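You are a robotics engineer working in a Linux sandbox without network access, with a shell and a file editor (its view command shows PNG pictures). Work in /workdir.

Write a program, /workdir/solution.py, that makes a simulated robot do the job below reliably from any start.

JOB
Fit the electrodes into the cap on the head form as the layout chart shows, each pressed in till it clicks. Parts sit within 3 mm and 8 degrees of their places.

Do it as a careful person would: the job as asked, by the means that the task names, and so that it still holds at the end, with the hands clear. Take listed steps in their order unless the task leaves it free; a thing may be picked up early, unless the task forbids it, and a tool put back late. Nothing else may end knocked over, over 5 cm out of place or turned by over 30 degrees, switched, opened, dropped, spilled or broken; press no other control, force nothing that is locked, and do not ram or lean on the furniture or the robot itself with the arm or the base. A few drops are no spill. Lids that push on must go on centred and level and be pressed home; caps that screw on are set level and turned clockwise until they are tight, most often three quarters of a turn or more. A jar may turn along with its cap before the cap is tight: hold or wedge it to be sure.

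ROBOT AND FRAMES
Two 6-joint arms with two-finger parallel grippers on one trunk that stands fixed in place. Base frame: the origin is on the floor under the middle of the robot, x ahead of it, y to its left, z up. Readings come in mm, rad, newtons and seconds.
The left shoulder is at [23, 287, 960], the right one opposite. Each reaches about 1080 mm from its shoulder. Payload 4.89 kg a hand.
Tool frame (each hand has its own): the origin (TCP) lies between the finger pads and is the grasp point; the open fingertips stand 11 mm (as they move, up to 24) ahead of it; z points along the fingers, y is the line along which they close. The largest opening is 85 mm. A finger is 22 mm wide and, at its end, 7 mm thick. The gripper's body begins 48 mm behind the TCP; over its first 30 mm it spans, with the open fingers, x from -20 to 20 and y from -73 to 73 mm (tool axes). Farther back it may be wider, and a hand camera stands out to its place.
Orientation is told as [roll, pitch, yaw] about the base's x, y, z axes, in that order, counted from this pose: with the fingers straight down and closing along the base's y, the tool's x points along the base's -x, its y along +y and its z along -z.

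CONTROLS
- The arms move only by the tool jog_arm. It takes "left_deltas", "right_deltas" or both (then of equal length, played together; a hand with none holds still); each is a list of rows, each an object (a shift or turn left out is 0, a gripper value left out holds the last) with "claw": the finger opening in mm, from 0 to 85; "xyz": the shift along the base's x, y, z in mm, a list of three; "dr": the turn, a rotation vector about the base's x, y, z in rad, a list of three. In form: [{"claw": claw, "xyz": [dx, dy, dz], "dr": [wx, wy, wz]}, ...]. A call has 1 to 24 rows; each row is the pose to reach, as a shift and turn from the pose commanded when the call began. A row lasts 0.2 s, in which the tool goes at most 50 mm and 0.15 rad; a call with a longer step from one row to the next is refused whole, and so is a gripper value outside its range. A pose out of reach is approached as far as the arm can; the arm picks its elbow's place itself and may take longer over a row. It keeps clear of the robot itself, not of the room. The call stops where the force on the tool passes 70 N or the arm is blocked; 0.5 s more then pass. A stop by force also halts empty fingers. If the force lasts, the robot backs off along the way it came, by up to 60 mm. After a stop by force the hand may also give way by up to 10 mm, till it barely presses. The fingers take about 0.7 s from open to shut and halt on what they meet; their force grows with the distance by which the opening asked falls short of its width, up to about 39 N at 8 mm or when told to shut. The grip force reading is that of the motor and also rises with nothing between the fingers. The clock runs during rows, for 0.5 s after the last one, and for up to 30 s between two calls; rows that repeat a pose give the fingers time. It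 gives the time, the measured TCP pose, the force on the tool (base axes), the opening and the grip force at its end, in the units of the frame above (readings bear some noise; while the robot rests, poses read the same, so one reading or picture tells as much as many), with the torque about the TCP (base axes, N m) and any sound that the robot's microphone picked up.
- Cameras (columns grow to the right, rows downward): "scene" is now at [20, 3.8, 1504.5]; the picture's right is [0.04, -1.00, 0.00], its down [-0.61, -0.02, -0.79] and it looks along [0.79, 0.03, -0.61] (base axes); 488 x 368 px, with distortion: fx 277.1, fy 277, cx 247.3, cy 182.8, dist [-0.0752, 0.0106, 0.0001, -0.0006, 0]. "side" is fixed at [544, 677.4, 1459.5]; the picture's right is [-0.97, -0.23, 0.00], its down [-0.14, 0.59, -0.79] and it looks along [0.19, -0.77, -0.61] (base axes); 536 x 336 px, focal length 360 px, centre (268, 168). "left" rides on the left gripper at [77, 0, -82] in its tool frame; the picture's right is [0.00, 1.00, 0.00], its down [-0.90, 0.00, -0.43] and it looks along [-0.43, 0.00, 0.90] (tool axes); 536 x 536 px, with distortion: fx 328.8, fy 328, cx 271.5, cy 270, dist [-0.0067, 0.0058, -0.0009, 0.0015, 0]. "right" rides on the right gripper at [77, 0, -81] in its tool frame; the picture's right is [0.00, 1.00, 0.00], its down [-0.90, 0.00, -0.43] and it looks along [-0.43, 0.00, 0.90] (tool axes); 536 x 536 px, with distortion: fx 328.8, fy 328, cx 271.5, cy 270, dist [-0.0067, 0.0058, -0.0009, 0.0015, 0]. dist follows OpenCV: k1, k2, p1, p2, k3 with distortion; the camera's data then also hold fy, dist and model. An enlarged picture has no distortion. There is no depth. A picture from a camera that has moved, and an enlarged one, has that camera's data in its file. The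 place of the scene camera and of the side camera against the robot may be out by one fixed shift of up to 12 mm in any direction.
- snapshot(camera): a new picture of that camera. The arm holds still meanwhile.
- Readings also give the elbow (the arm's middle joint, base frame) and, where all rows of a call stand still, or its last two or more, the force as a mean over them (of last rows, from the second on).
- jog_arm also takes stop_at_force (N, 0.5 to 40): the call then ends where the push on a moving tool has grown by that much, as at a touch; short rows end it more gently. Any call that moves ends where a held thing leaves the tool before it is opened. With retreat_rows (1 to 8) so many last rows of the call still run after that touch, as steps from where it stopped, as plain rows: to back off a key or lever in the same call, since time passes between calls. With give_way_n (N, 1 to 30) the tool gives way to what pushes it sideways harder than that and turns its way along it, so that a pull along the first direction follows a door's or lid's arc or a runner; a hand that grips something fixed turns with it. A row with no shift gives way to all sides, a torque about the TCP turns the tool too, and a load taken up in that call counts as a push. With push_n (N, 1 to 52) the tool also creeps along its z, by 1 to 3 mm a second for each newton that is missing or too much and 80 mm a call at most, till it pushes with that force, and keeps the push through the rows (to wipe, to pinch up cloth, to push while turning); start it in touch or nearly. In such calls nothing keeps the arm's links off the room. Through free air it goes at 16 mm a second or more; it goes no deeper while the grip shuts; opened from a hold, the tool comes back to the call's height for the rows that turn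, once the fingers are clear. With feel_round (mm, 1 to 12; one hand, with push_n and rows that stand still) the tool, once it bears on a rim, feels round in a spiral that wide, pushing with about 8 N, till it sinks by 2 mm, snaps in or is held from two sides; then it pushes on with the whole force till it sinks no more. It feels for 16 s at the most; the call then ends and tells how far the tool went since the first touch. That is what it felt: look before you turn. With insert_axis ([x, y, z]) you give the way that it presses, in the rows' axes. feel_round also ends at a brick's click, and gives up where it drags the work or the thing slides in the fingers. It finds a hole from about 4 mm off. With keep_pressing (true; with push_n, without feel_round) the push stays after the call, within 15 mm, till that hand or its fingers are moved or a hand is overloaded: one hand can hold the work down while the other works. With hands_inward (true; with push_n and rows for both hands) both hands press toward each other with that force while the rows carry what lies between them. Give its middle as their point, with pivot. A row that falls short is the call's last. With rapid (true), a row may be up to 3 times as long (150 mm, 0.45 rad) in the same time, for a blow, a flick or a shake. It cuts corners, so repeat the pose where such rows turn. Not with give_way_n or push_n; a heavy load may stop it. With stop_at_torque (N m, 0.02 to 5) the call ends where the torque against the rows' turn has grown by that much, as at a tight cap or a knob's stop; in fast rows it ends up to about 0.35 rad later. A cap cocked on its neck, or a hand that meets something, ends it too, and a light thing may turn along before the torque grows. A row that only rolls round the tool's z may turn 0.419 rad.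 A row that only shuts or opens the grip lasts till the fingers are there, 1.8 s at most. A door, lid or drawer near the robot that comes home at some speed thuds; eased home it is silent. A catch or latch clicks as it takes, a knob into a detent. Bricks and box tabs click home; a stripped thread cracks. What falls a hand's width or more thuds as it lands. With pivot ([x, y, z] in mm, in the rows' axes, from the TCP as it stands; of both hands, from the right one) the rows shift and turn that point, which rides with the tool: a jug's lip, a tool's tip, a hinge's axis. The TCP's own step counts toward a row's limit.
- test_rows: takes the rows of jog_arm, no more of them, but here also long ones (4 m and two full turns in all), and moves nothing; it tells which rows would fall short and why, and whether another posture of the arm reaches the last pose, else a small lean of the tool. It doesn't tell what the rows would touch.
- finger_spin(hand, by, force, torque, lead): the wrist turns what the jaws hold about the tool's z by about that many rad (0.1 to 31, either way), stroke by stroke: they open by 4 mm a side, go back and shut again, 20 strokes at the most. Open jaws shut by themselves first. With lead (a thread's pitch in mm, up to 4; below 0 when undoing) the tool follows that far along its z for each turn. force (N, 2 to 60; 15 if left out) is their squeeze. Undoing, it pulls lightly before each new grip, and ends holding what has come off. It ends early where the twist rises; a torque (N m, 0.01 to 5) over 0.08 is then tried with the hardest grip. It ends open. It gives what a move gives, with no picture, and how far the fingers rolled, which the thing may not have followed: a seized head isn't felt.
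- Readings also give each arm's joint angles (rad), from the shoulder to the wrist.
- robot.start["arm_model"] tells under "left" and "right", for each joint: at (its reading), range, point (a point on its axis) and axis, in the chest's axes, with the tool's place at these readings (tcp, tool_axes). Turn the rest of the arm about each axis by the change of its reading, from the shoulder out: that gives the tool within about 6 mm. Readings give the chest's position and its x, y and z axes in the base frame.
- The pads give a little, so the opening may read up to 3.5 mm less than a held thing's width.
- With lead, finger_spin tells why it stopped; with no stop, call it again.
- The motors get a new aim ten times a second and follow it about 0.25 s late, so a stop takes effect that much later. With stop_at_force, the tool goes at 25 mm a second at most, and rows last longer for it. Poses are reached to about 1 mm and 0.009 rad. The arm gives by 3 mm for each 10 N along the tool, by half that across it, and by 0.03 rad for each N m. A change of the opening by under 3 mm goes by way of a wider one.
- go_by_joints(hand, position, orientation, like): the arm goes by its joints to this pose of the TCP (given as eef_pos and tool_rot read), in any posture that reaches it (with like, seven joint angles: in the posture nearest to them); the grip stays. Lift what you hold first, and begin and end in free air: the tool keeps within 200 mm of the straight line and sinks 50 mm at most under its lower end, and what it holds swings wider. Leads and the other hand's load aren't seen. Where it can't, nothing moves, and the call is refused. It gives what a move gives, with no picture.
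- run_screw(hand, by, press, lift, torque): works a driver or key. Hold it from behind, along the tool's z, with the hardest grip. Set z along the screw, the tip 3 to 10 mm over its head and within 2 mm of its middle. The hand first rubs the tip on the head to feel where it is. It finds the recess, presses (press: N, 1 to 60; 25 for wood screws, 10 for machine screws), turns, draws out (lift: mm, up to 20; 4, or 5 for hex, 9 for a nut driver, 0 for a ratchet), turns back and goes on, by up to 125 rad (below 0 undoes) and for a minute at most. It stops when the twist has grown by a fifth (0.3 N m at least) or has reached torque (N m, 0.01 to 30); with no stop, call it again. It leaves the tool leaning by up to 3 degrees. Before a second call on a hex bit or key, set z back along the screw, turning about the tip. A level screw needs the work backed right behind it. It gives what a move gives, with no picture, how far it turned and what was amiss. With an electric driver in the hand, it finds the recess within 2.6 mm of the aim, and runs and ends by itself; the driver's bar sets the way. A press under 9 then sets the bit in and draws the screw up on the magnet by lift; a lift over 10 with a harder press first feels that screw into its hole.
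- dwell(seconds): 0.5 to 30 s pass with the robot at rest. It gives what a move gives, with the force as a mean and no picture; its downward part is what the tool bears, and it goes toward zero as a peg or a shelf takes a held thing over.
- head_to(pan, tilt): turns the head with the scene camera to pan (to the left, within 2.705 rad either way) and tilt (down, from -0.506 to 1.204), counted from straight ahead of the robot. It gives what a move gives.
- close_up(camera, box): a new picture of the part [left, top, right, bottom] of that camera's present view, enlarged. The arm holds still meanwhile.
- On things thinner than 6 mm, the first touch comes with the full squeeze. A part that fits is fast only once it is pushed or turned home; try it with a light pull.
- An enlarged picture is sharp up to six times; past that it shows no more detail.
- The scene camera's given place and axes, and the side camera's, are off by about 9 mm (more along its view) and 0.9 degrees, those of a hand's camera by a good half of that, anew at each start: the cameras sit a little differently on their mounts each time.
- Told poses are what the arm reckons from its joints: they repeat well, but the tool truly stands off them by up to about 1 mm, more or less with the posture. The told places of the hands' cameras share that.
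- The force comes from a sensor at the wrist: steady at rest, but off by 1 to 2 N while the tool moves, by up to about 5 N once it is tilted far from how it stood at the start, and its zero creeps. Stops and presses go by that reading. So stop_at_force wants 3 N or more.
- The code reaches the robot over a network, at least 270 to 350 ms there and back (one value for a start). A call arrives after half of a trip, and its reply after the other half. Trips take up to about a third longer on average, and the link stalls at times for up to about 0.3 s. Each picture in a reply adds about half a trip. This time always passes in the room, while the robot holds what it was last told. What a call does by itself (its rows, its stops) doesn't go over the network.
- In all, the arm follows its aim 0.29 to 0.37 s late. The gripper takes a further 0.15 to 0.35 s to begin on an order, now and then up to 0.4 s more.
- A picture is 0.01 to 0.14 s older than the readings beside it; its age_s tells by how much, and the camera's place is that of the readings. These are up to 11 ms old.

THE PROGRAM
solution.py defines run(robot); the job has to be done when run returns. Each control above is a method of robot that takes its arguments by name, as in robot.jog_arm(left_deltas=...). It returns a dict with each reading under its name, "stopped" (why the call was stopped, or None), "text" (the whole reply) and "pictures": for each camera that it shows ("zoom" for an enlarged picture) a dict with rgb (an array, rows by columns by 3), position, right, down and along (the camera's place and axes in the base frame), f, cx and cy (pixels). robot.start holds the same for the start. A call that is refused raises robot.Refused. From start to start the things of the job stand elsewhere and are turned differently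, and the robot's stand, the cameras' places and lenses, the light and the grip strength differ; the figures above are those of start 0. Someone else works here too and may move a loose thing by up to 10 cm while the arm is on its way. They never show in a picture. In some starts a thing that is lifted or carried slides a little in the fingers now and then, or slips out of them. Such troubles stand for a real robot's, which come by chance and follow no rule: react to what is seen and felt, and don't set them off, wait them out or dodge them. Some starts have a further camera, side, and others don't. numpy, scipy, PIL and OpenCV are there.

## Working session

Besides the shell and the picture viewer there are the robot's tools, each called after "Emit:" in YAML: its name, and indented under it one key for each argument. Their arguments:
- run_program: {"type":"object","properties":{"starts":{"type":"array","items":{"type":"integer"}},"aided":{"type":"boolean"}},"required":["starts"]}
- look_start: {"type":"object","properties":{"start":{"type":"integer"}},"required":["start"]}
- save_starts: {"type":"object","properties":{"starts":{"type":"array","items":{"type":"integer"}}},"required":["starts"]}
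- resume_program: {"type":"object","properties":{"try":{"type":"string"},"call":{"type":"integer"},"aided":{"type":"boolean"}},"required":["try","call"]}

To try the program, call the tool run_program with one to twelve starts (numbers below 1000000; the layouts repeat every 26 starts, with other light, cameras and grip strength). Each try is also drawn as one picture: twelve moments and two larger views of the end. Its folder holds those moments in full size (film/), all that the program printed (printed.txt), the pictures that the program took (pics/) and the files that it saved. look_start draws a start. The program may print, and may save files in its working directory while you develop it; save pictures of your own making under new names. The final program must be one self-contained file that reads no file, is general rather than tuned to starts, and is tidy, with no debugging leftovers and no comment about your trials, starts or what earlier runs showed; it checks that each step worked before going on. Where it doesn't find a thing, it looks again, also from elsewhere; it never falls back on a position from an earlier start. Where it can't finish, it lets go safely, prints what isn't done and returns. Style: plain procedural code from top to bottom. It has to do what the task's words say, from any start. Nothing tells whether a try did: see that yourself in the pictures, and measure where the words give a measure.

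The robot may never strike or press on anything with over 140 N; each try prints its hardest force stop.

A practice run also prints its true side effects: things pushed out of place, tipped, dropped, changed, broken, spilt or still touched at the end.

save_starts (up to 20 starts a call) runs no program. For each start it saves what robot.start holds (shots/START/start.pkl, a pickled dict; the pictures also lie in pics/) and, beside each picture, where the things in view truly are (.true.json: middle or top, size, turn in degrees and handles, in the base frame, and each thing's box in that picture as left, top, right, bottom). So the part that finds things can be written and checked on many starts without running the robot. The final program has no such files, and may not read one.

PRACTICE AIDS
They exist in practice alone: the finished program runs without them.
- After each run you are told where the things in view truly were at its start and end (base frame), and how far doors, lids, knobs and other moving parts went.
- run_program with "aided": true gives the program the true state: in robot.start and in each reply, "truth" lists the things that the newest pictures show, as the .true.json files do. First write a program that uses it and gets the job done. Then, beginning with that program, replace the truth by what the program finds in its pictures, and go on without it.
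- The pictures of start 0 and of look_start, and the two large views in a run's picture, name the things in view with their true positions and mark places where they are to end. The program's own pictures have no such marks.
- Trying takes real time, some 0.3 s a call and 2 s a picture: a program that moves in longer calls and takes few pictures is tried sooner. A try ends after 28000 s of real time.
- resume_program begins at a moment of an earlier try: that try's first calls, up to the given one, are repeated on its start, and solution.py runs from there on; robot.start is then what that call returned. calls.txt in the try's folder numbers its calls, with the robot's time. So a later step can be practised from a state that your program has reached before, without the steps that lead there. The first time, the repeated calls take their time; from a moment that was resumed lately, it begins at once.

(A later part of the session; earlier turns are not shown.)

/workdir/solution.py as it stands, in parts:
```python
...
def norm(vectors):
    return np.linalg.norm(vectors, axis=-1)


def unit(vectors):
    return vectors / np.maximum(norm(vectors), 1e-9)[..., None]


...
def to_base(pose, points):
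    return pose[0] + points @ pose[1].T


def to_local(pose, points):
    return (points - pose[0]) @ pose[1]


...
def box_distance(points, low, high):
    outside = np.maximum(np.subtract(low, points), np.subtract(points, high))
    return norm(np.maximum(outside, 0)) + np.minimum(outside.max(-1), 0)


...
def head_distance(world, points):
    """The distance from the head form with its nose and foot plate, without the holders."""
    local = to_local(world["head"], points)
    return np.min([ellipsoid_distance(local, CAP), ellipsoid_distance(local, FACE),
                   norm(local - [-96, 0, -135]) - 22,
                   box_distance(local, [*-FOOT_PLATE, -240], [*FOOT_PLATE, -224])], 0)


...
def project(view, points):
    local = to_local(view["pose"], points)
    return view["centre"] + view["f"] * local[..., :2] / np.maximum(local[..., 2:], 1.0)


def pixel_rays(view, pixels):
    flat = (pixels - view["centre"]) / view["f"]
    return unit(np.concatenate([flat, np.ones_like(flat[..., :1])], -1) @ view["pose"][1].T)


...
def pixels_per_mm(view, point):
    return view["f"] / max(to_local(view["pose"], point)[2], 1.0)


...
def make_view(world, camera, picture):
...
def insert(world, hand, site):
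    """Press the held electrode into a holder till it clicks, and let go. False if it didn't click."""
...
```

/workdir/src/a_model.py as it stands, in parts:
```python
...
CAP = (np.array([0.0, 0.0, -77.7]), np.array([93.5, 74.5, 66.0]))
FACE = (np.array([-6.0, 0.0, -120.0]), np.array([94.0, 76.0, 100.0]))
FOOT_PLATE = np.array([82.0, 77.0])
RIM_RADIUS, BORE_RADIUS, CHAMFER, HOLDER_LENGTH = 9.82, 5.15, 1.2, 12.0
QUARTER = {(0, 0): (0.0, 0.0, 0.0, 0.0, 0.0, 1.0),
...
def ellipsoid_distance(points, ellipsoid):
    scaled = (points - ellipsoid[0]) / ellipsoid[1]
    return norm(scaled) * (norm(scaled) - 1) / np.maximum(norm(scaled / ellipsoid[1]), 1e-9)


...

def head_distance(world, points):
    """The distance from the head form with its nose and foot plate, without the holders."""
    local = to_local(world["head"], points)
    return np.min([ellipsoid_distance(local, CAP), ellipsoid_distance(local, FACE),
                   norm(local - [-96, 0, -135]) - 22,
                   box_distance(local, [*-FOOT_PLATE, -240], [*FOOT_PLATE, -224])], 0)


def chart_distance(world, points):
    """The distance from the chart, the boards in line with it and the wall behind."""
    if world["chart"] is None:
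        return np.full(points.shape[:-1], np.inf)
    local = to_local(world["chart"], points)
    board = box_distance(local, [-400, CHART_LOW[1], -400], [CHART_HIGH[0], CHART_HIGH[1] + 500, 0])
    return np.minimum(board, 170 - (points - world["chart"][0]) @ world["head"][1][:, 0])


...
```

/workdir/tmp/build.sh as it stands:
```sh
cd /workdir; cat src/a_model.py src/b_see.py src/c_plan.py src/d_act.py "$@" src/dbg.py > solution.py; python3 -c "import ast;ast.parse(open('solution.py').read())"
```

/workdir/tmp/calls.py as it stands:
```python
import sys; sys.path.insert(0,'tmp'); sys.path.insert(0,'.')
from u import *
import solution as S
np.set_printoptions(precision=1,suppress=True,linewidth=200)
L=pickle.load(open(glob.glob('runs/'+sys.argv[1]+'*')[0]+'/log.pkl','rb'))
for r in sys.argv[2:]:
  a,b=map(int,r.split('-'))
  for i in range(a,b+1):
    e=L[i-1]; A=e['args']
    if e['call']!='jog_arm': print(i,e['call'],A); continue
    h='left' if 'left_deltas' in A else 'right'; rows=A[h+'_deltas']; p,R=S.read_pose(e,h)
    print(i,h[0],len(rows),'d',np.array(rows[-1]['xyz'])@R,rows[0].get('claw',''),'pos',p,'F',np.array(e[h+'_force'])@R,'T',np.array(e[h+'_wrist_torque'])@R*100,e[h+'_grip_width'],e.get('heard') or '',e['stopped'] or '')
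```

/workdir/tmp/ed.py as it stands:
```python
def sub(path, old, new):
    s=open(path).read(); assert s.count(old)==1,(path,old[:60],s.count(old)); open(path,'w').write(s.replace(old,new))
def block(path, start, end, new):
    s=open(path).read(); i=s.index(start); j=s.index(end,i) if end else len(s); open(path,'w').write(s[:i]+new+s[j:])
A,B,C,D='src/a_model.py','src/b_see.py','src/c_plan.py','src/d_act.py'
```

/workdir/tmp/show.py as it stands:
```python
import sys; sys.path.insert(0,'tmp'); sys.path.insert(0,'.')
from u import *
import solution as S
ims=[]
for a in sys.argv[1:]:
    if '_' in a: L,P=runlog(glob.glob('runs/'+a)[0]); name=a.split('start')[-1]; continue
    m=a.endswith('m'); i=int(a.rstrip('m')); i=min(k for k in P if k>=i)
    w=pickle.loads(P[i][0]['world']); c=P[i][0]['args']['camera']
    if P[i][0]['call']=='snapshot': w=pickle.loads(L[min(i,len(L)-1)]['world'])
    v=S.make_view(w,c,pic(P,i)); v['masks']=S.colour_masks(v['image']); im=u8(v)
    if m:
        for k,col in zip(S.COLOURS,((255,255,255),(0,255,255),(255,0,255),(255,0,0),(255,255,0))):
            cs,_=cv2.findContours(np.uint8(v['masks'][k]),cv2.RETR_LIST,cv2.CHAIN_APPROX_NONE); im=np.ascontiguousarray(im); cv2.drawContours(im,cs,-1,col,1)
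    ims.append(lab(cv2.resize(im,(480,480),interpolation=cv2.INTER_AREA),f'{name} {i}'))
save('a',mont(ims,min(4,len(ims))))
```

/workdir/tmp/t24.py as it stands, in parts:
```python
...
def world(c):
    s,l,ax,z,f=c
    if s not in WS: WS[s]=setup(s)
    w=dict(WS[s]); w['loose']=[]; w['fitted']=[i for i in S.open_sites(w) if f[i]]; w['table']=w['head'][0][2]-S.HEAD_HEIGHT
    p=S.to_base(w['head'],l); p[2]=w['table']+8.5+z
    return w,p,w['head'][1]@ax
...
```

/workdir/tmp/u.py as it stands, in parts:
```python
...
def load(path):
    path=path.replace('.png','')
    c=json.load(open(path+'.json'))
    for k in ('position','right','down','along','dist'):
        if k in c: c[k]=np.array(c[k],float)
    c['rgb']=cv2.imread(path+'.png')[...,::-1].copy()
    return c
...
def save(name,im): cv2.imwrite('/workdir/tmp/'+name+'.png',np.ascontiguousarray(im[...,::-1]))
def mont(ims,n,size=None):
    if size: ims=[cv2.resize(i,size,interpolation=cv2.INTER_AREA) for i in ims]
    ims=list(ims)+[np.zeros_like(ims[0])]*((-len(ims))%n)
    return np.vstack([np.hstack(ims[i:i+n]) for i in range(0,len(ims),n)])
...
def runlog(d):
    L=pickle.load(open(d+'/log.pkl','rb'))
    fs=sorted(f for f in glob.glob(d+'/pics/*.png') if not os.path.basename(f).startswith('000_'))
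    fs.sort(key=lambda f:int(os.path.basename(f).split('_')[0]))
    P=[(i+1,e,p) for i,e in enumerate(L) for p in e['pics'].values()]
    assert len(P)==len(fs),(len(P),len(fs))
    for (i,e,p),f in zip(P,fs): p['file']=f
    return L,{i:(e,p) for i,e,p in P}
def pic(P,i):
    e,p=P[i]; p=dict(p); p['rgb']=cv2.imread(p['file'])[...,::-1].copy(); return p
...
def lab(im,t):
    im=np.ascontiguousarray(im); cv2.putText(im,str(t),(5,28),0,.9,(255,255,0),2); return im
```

View /workdir/tmp/a.png

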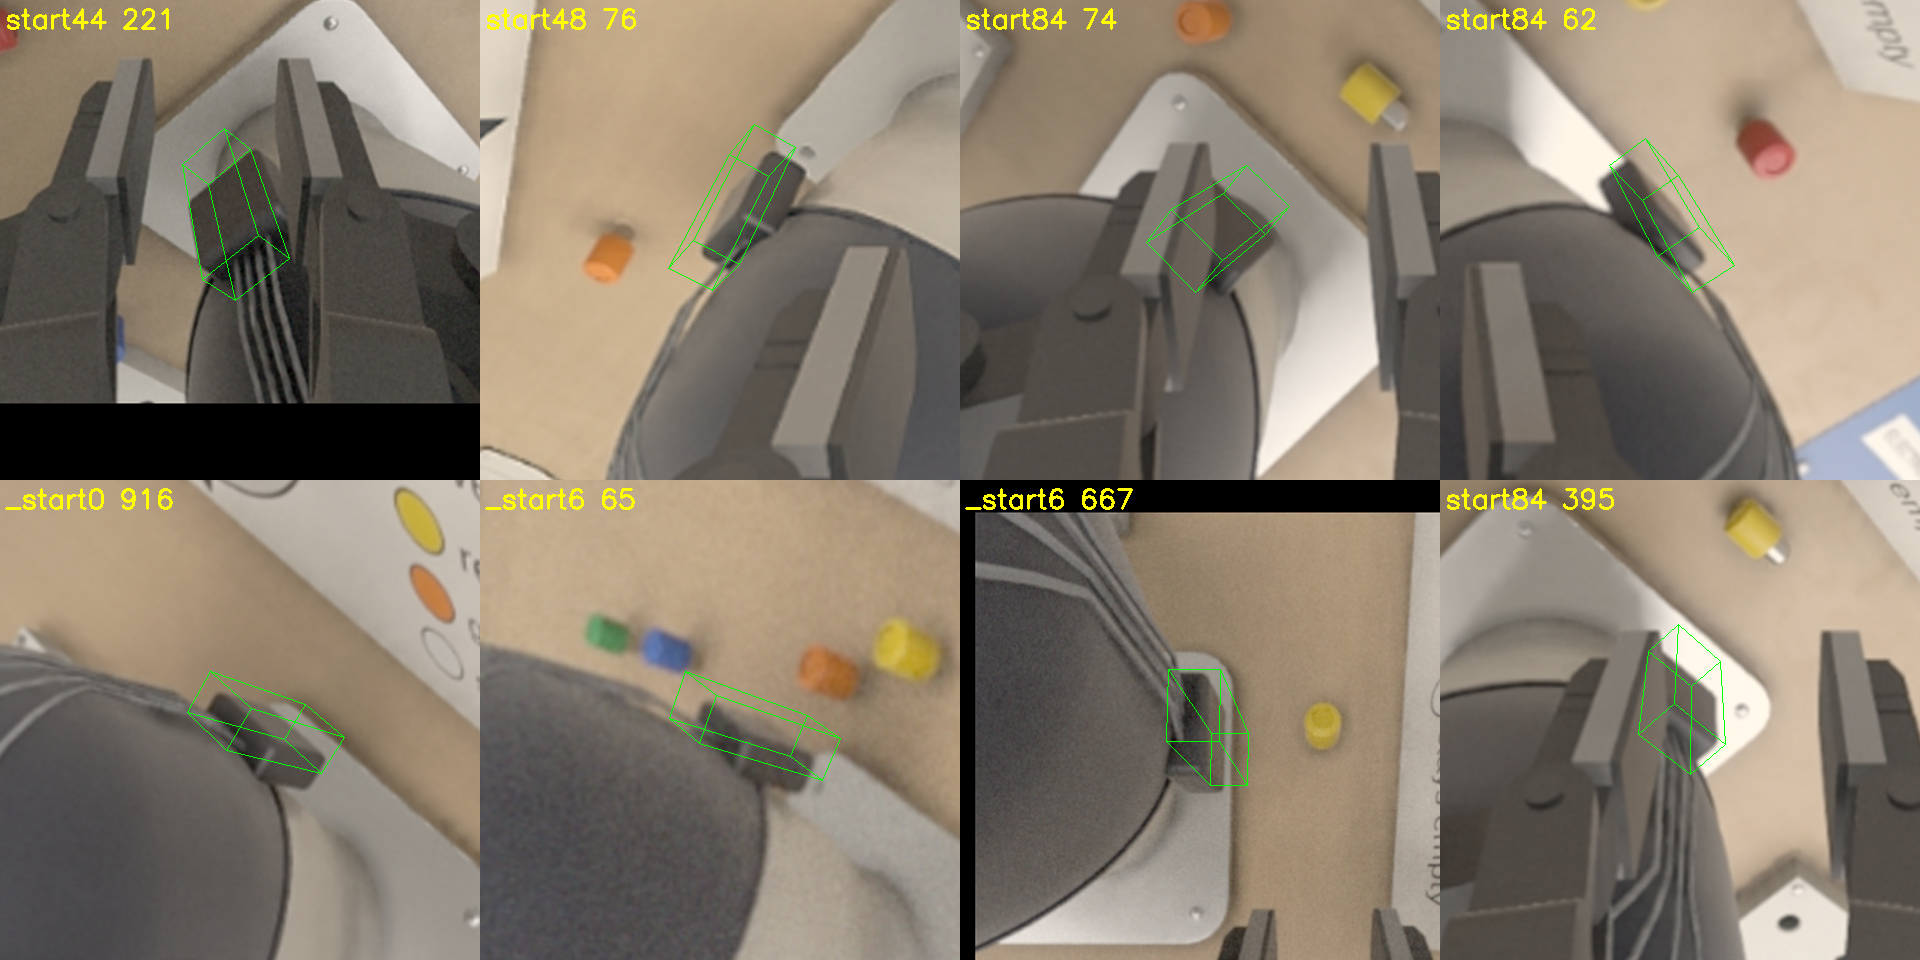

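```bash
cd /workdir && python - <<'E'
import sys; sys.path.insert(0,'tmp')
from ed import *
sub(A,'''    """The distance from the head form with its nose and foot plate, without the holders."""''','''    """The distance from the head form with its nose, the cap's plug and the foot plate, without the holders."""''')
sub(A,'''                   norm(local - [-96, 0, -135]) - 22,
''','''                   norm(local - [-96, 0, -135]) - 22, box_distance(local, [88, -14, -167], [102, 14, -129]),
''')
E
sh tmp/build.sh; cat > tmp/t32.py <<'E'
import sys; sys.path.insert(0,'tmp'); sys.path.insert(0,'.')
from u import *
import solution as S
c=[]
for d in sorted(glob.glob('runs/01[146]_start*')):
    try: L,P=runlog(d); W=pickle.load(open(d+'/world.pkl','rb'))
    except Exception as e: continue
    for i in P:
        e=P[i][0]; cam=e['args'].get('camera')
        if cam not in S.SIDE or e['call']!='snapshot' or cam not in W['head_for']: continue
        p=list(e['pics'].values())[0]; eye=S.to_local(W['head_for'][cam],np.array(p['position']))
        t=S.to_base(W['head_for'][cam],np.array([0,0,-140.])); cosv=S.unit(t-p['position'])@p['along']
        if cosv>0.8: c.append((d,i,eye))
ims=[]
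for want in [(-1,0,.3),(-1,1,.3),(0,1,.3),(0,-1,.3),(-1,-1,.3),(1,0,.6),(-.3,0,1),(1,1,.3)]:
    d,i,eye=max(c,key=lambda x:S.unit(x[2]+[0,0,140])@S.unit(np.array(want,float)))
    L,P=runlog(d); W=pickle.load(open(d+'/world.pkl','rb')); cam=P[i][0]['args']['camera']
    v=S.make_view(W,cam,pic(P,i)); head=W['head']=W['head_for'][cam]
    t=S.to_base(head,np.array([0,0,-120.])); px=S.project(v,t); r=150*S.pixels_per_mm(v,t); k=240/r
    M=np.array([[k,0,240-k*px[0]],[0,k,240-k*px[1]]])
    im=cv2.warpAffine(np.uint8(np.clip(v['image'],0,1)**.6*255),M,(480,480),flags=cv2.INTER_CUBIC)
    g=np.stack(np.meshgrid(np.arange(240)*2.,np.arange(240)*2.),-1); rays=S.pixel_rays(v,(g-M[:,2])/k)
    D=S.norm(t-v['pose'][0]); m=np.full((240,240),99.)
    for s in np.arange(D-130,D+130,4):
        q=v['pose'][0]+s*rays; m=np.minimum(m,np.where(q[...,2]>W['table']+20,S.head_distance(W,q),99))
    cs,_=cv2.findContours(np.uint8(cv2.resize(m,(480,480))<0),cv2.RETR_LIST,cv2.CHAIN_APPROX_NONE); cv2.drawContours(im,cs,-1,(0,255,0),1)
    ims.append(lab(im,f'{eye.round()}'))
save('a',mont(ims,4))
E
python tmp/t32.py
```

```text
(no output)
```

View /workdir/tmp/a.png

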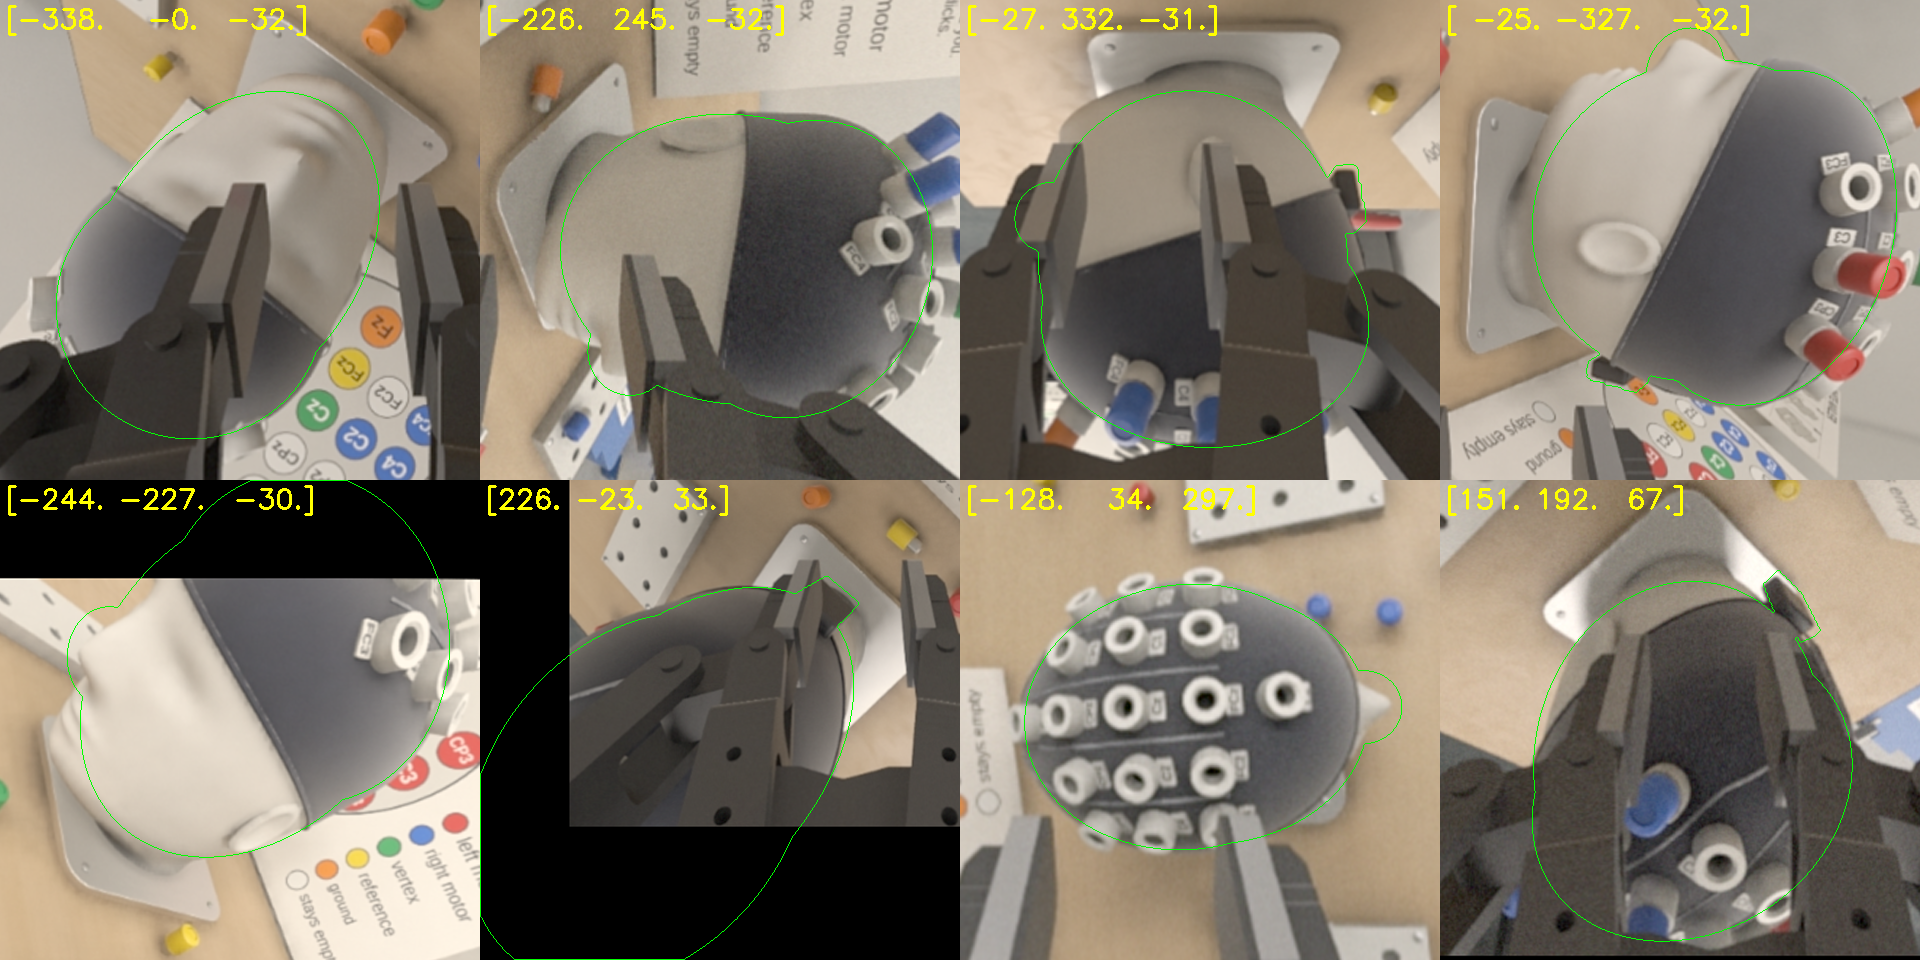

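```bash
cd /workdir && python - <<'E'
import sys; sys.path.insert(0,'tmp')
from ed import *
sub(A,'''FOOT_PLATE = np.array([82.0, 77.0])
''','''NOSE = (np.array([-94.0, 0.0, -137.0]), np.array([21.0, 20.0, 24.0]))
CHIN = (np.array([-46.0, 0.0, -176.0]), np.array([54.0, 50.0, 46.0]))
EARS = (np.array([8.0, 0.0, -140.0]), np.array([42.0, 82.0, 56.0]))
NECK = (np.array([10.0, 0.0, -225.0]), np.array([60.0, 56.0, 90.0]))
PLUG = (np.array([88.0, -14.0, -167.0]), np.array([102.0, 14.0, -129.0]))
FOOT_PLATE = np.array([82.0, 77.0])
''')
block(A,'''def head_distance(world, points):''','''def chart_distance''','''def head_distance(world, points):
    """The distance from the head form, its foot plate and the cap with its plug, but not the holders."""
    local = to_local(world["head"], points)
    rounded = [ellipsoid_distance(local, part) for part in (CAP, FACE, NOSE, CHIN, EARS, NECK)]
    plate = box_distance(local, [*-FOOT_PLATE, -240], [*FOOT_PLATE, -224])
    return np.min([*rounded, plate, box_distance(local, *PLUG)], 0)


''')
E
sed -n '/^def head_distance/,/^def holder_balls/p' src/a_model.py; sh tmp/build.sh; sed -i "s/W\['table'\]+20/W['table']+9/" tmp/t32.py; python tmp/t32.py
```

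```text
def head_distance(world, points):
    """The distance from the head form, its foot plate and the cap with its plug, but not the holders."""
    local = to_local(world["head"], points)
    rounded = [ellipsoid_distance(local, part) for part in (CAP, FACE, NOSE, CHIN, EARS, NECK)]
    plate = box_distance(local, [*-FOOT_PLATE, -240], [*FOOT_PLATE, -224])
    return np.min([*rounded, plate, box_distance(local, *PLUG)], 0)


def chart_distance(world, points):
    """The distance from the chart, the boards in line with it and the wall behind."""
    if world["chart"] is None:
        return np.full(points.shape[:-1], np.inf)
    local = to_local(world["chart"], points)
    board = box_distance(local, [-400, CHART_LOW[1], -400], [CHART_HIGH[0], CHART_HIGH[1] + 500, 0])
    return np.minimum(board, 170 - (points - world["chart"][0]) @ world["head"][1][:, 0])


def holder_balls(world, ignore_site=None):
```

View /workdir/tmp/a.png

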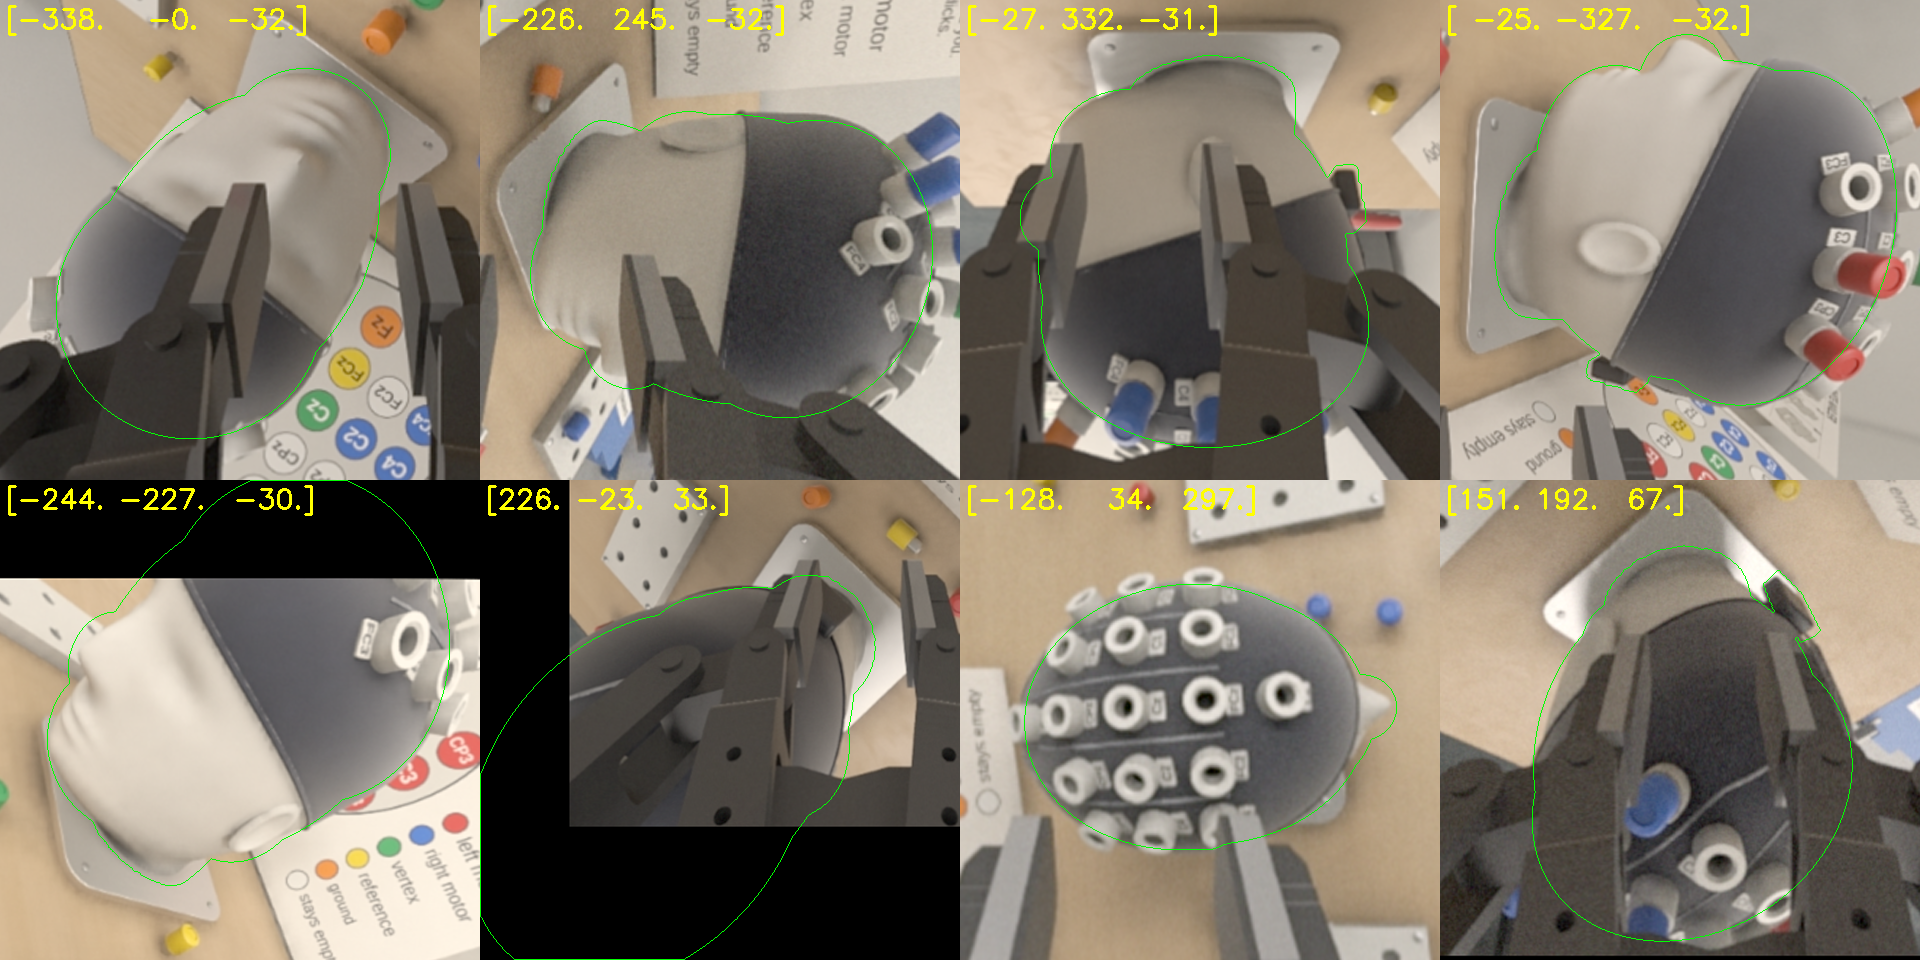

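```bash
cd /workdir && python - <<'E'
import sys; sys.path.insert(0,'tmp')
from ed import *
sub(A,'''NECK = (np.array([10.0, 0.0, -225.0]), np.array([60.0, 56.0, 90.0]))''','''NECK = (np.array([7.0, 0.0, -225.0]), np.array([55.0, 52.0, 90.0]))''')
E
grep -v "press\|before\|slide\|gripped\|calib\|short" runs/016_start0/notes.txt | awk '$1>150' | cut -c1-150 | head -150
```

```text
152 anyhow 0.24 [949.18,129.3 ,  8.36] [ 1.  , 0.01,-0.  ] [0.27, 0.04]
155 standing 0.82 [949.41,128.82,738.37] 1.
157 anyhow 0.23 [949.13,129.25,  7.82] [-1.  ,-0.01, 0.04] [-0.22, -1.0]
160 standing 0.07 [887.2 ,228.16,738.37] 1.
170 TIPPED blue [-74.7 ,130.75]
174 SCATTERED
178 standing 0.06 [ 623.89,-233.2 , 739.  ] 1.
178 PLAN red ('right', -15, 29.0, 0.7, 'CP3')
187 SKEW [-1.89,-0.69,-0.02] 2.01
193    >> jog_arm None snap []
200 standing 0.81 [678.55,240.14,738.37] 1.
202 anyhow 0.2 [678.98,240.07,  8.89] [ 0.59,-0.81,-0.  ] [-0.83, -0.61]
202 PLAN blue ('left', 60, 29.0, 2.7, [639.0, 144.0, 738.0])
224 standing 0.06 [639.69,144.  ,738.37] 1.
224 PLAN blue ('left', -15, 29.0, 0.7, 'CP4')
239    >> jog_arm None snap []
248 search [ -2.63,-57.98] 290 bbbgorry
251 search [ 8.73,57.54] 273 bbbgorry
254 search [ 21.93,-26.45] 264 bbbgorry
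257 search [10.2 ,42.37] 260 bbbgorry
260 search [-68.62, -0.43] 257 bbgorry
262 search [ 164.79,-282.32] 207 bbgorry
264 search [-338.85,   1.41] 169 bbgorry
266 search [ -83.22,-343.26] 156 bbgorry
269 search [ 95.45,345.45] 132 bbgorry
271 search [150. ,387.5] 124 bbgorry
273 search [-381.67, 220.  ] 99 bbgorry
276 search [-384.92,-276.79] 77 bbgorry
278 search [ -67.45,-485.72] 56 bbgorry
281 search [-219.12, 479.41] 39 bbgorry
284 search [-226.28,-490.22] 30 bbgorry
287 search [-528.57,  78.57] 21 bbgorry
289 search [-366.67, 429.17] 15 bbgorry
291 search [-37.5,562.5] 13 bbgorry
294 search [ 323.73,-484.29] 8 bbgorry
296 search [-406.23,-454.98] 1 bbgorry
298 search [-600.82,-149.72] 0 bbgorry
303 standing 0.85 [893.32,107.13,738.37] 1.
305 anyhow 0.1 [893.97,106.67,  8.33] [-0.98, 0.21,-0.06] [0.84, 0.48]
305 PLAN red ('left', 60, 29.0, 2.5, [639.0, 144.0, 738.0])
326 standing 0.05 [640.38,145.05,739.  ] 1.
326 PLAN red ('right', 0, 29.0, 0.4, 'C3')
341    >> jog_arm None snap []
348 standing 0.9 [ 748.58,-148.6 , 739.  ] 1.
350 anyhow 0.86 [ 745.59,-159.43,  23.84] [0.05,0.86,0.51] [0.01, -0.19]
350 PLAN None None
353 standing 0.04 [651.67,-29.28,739.  ] 1.
353 PLAN green ('right', -15, 29.0, 0.8, 'Cz')
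369    >> jog_arm None snap []
379 standing 0.75 [736.78, 52.66,739.  ] 1.
381 anyhow 0.39 [737.77, 52.9 ,  7.31] [-0.43,-0.9 ,-0.  ] [-0.7, -0.77]
381 PLAN blue ('left', 60, 29.0, 5.7, [639.0, 144.0, 739.0])
390 standing 0.81 [949.13,128.81,738.37] 1.
392 anyhow 0.22 [949.11,129.36,  7.96] [ 1.  , 0.01,-0.01] [0.25, 1.0]
392 PLAN blue ('left', -120, 29.0, 2.5, [639.0, 144.0, 729.0])
413 standing 0.84 [640.2 ,140.72,738.37] 1.
415 anyhow 0.18 [640.22,140.42,  8.09] [ 1.  ,-0.01,-0.02] [0.86, 1.0]
415 PLAN blue ('left', 60, 29.0, 2.8, [639.0, 234.0, 738.0])
439 standing 0.07 [639.74,234.53,738.37] 1.
439 PLAN blue ('left', 0, 29.0, 0.3, 'C2')
448 SKEW [ 1.17, 2.97,-1.24] 3.43
454    >> jog_arm None snap []
463 standing 0.85 [660.86,  4.53,738.37] 1.
465 anyhow 0.32 [660.09,  4.26,  8.08] [-0.82, 0.57, 0.03] [-0.79, -0.88]
465 PLAN yellow ('right', -90, 29.0, 0.8, [639.0, 99.0, 729.0])
486 standing 0.88 [638.45,100.47,739.  ] 1.
488 anyhow 0.11 [638.38,100.35,  8.58] [0.71,0.71,0.01] [0.76, 0.84]
488 PLAN yellow ('left', 60, 29.0, 2.7, [639.0, 189.0, 739.0])
514 standing 0.13 [639.95,188.81,738.37] 1.
514 PLAN yellow ('left', 0, 29.0, 0.3, 'FCz')
529    >> jog_arm None snap []
538 standing 0.87 [ 769.96,-154.94, 738.37] 1.
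540 anyhow 0.2 [ 770.02,-155.33,   8.97] [-0.32,-0.95, 0.02] [0.6, 0.19]
540 PLAN orange None
547 anyhow 0.78 [ 746.11,-160.8 ,  24.73] [0.13,0.83,0.55] [-0.4, -0.27]
547 PLAN None None
553 anyhow 0.58 [736.36, 51.4 ,  7.8 ] [-0.41,-0.91, 0.01] [-0.57, -0.63]
553 PLAN blue ('left', 60, 29.0, 5.9, [639.0, 144.0, 738.0])
562 anyhow 0.13 [ 770.04,-155.45,   8.65] [-0.32,-0.95, 0.  ] [0.65, 0.47]
562 PLAN orange None
569 anyhow 0.87 [ 747.97,-159.92,  26.61] [-0.38,-0.82,-0.43] [-0.04, 0.18]
569 PLAN None None
574 anyhow 0.52 [721.28, 57.24, 20.43] [-0.03,-0.2 , 0.98] [1.0, 1.0]
574 PLAN blue ('left', -15, 29.0, 1.6, 'C4')
583 search [ -5.25,-60.81] 333 bor
586 search [ 1.72,63.79] 306 bor
589 search [-13.81,-28.4 ] 298 bor
593 search [24.14,41.26] 286 bor
595 search [-28.61, 36.23] 284 bor
598 search [-34.62, -0.47] 278 bor
601 search [67.38,-0.61] 271 br
603 search [-225.92,-222.72] 222 br
606 search [-278.75, 167.5 ] 187 br
610 search [ 270.5 ,-229.45] 172 br
612 search [  15.52,-394.29] 144 bor
615 search [-50.  ,392.86] 114 bor
618 search [143.75,393.75] 113 bor
622 search [ 252.49,-343.71] 99 bor
624 search [-380.16,-279.18] 78 bor
626 search [-492.34, -38.75] 60 bor
629 search [116.67,458.33] 51 bor
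631 search [-321.67, 375.  ] 29 bor
634 search [-306.77,-444.55] 19 bor
636 search [ -63.82,-525.43] 13 bor
639 search [-525.  , 234.38] 4 bor
641 search [-237.5, 562.5] 0 bor
648 anyhow 0.75 [ 745.02,-160.08,  26.7 ] [ 0.02,-0.81,-0.58] [-0.4, -0.36]
648 PLAN None None
653 anyhow 0.33 [ 771.29,-155.09,   7.63] [-0.3 ,-0.95, 0.01] [0.62, 0.64]
653 PLAN orange ('right', -31, 40.0, 6.1, [640.0, -216.0, 729.0])
675 standing 0.82 [ 636.56,-216.18, 739.  ] 1.
677 anyhow 0.13 [ 636.53,-216.26,   8.41] [-0.97,-0.24,-0.03] [0.93, 0.73]
677 PLAN orange ('right', 60, 29.0, 2.9, [640.0, -126.0, 739.0])
698 standing 0.07 [ 640.02,-125.88, 739.  ] 1.
698 PLAN orange ('right', 0, 29.0, 0.2, 'Fz')
707 SKEW [-2.78, 1.95,-1.91] 3.9
713    >> jog_arm None snap []
726 anyhow 0.6 [721.21, 56.13, 22.99] [0.19,0.19,0.96] [1.0, 1.0]
726 PLAN blue ('left', -15, 29.0, 1.2, 'C4')
733 search [ -5.25,-60.81] 335 br
736 search [ 1.72,63.79] 308 br
739 search [-13.81,-28.4 ] 300 br
743 search [24.14,41.26] 287 br
745 search [-28.61, 36.23] 285 br
748 search [-34.62, -0.47] 280 br
751 search [67.38,-0.61] 273 br
753 search [-225.92,-222.72] 223 br
756 search [-278.75, 167.5 ] 188 br
760 search [ 234.96,-268.02] 164 br
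762 search [  14.76,-395.99] 136 br
765 search [-51.67,390.  ] 111 br
767 search [150.,350.] 106 br
771 search [-494.43, -41.52] 78 br
774 search [-322.62, 372.62] 51 br
777 search [-381.06,-326.68] 29 br
779 search [ -68.  ,-533.76] 19 br
781 search [ 248.76,-463.35] 17 br
784 search [-103.57, 571.43] 10 br
787 search [-284.68,-541.81] 8 br
789 search [-600.79,-124.72] 5 br
792 search [-450., 450.] 2 br
795 search [-426.25,-474.95] 0 br
800 anyhow 0.82 [ 745.15,-162.16,  24.74] [-0.22,-0.85,-0.48] [-0.15, -0.51]
800 PLAN None None
806 anyhow 0.6 [736.28, 51.65,  8.86] [-0.43,-0.9 , 0.12] [-0.65, -0.61]
806 PLAN blue ('left', -28, 40.0, 1.6, [639.0, 144.0, 729.0])
828 standing 0.81 [638.42,148.79,738.37] 1.
830 anyhow 0.27 [638.64,148.77,  8.34] [-0.19,-0.98, 0.02] [-0.54, -0.55]
830 PLAN blue ('left', 60, 29.0, 2.9, [639.0, 54.0, 738.0])
851 standing 0.06 [639.56, 54.06,738.37] 1.
```

```bash
cd /workdir && sh tmp/build.sh; grep -v "press\|calib" runs/016_start0/notes.txt | awk '($1>=381 && $1<=389)||($1>=553 && $1<=560)||($1>=574 && $1<=582)' | cut -c1-170; python tmp/calls.py 016_start0 383-387; python tmp/show.py 016_start0 347m 348m 350m 381 383 574 576 726
```

```text
381 anyhow 0.39 [737.77, 52.9 ,  7.31] [-0.43,-0.9 ,-0.  ] [-0.7, -0.77]
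381 PLAN blue ('left', 60, 29.0, 5.7, [639.0, 144.0, 739.0])
386 before [0.21,0.38,0.85,1.01]
553 anyhow 0.58 [736.36, 51.4 ,  7.8 ] [-0.41,-0.91, 0.01] [-0.57, -0.63]
553 PLAN blue ('left', 60, 29.0, 5.9, [639.0, 144.0, 738.0])
557 before [-0.43, 0.34, 1.48, 0.83]
574 anyhow 0.52 [721.28, 57.24, 20.43] [-0.03,-0.2 , 0.98] [1.0, 1.0]
574 PLAN blue ('left', -15, 29.0, 1.6, 'C4')
579 before [ 0.67,-3.36,-3.54,-1.86]
383 r 1 d [0. 0. 0.]  pos [ 431.  -472.9 1197.8] F [-0.5 -0.8 -0.2] T [-13.   8.   1.] 29.6  
384 l 3 d [0. 0. 0.] 29.0 pos [ 434.   451.6 1198.1] F [ 0.7 -0.4 -0.7] T [ -6.  -11.    1.1] 29.6  
385 l 18 d [ 43.1 353.3 504.4]  pos [739.8  83.9 807.1] F [-0.  -0.9 -0.5] T [-13.4  -2.7  -2.2] 29.6  
386 close_up {'camera': 'left', 'box': [161, 140, 367, 346]}
387 l 20 d [-96.2 -12.9 -73.5]  pos [830.4 133.1 872.5] F [ 0.4  0.1 -0.7] T [ 5.1 -4.   1.7] 29.6  
```

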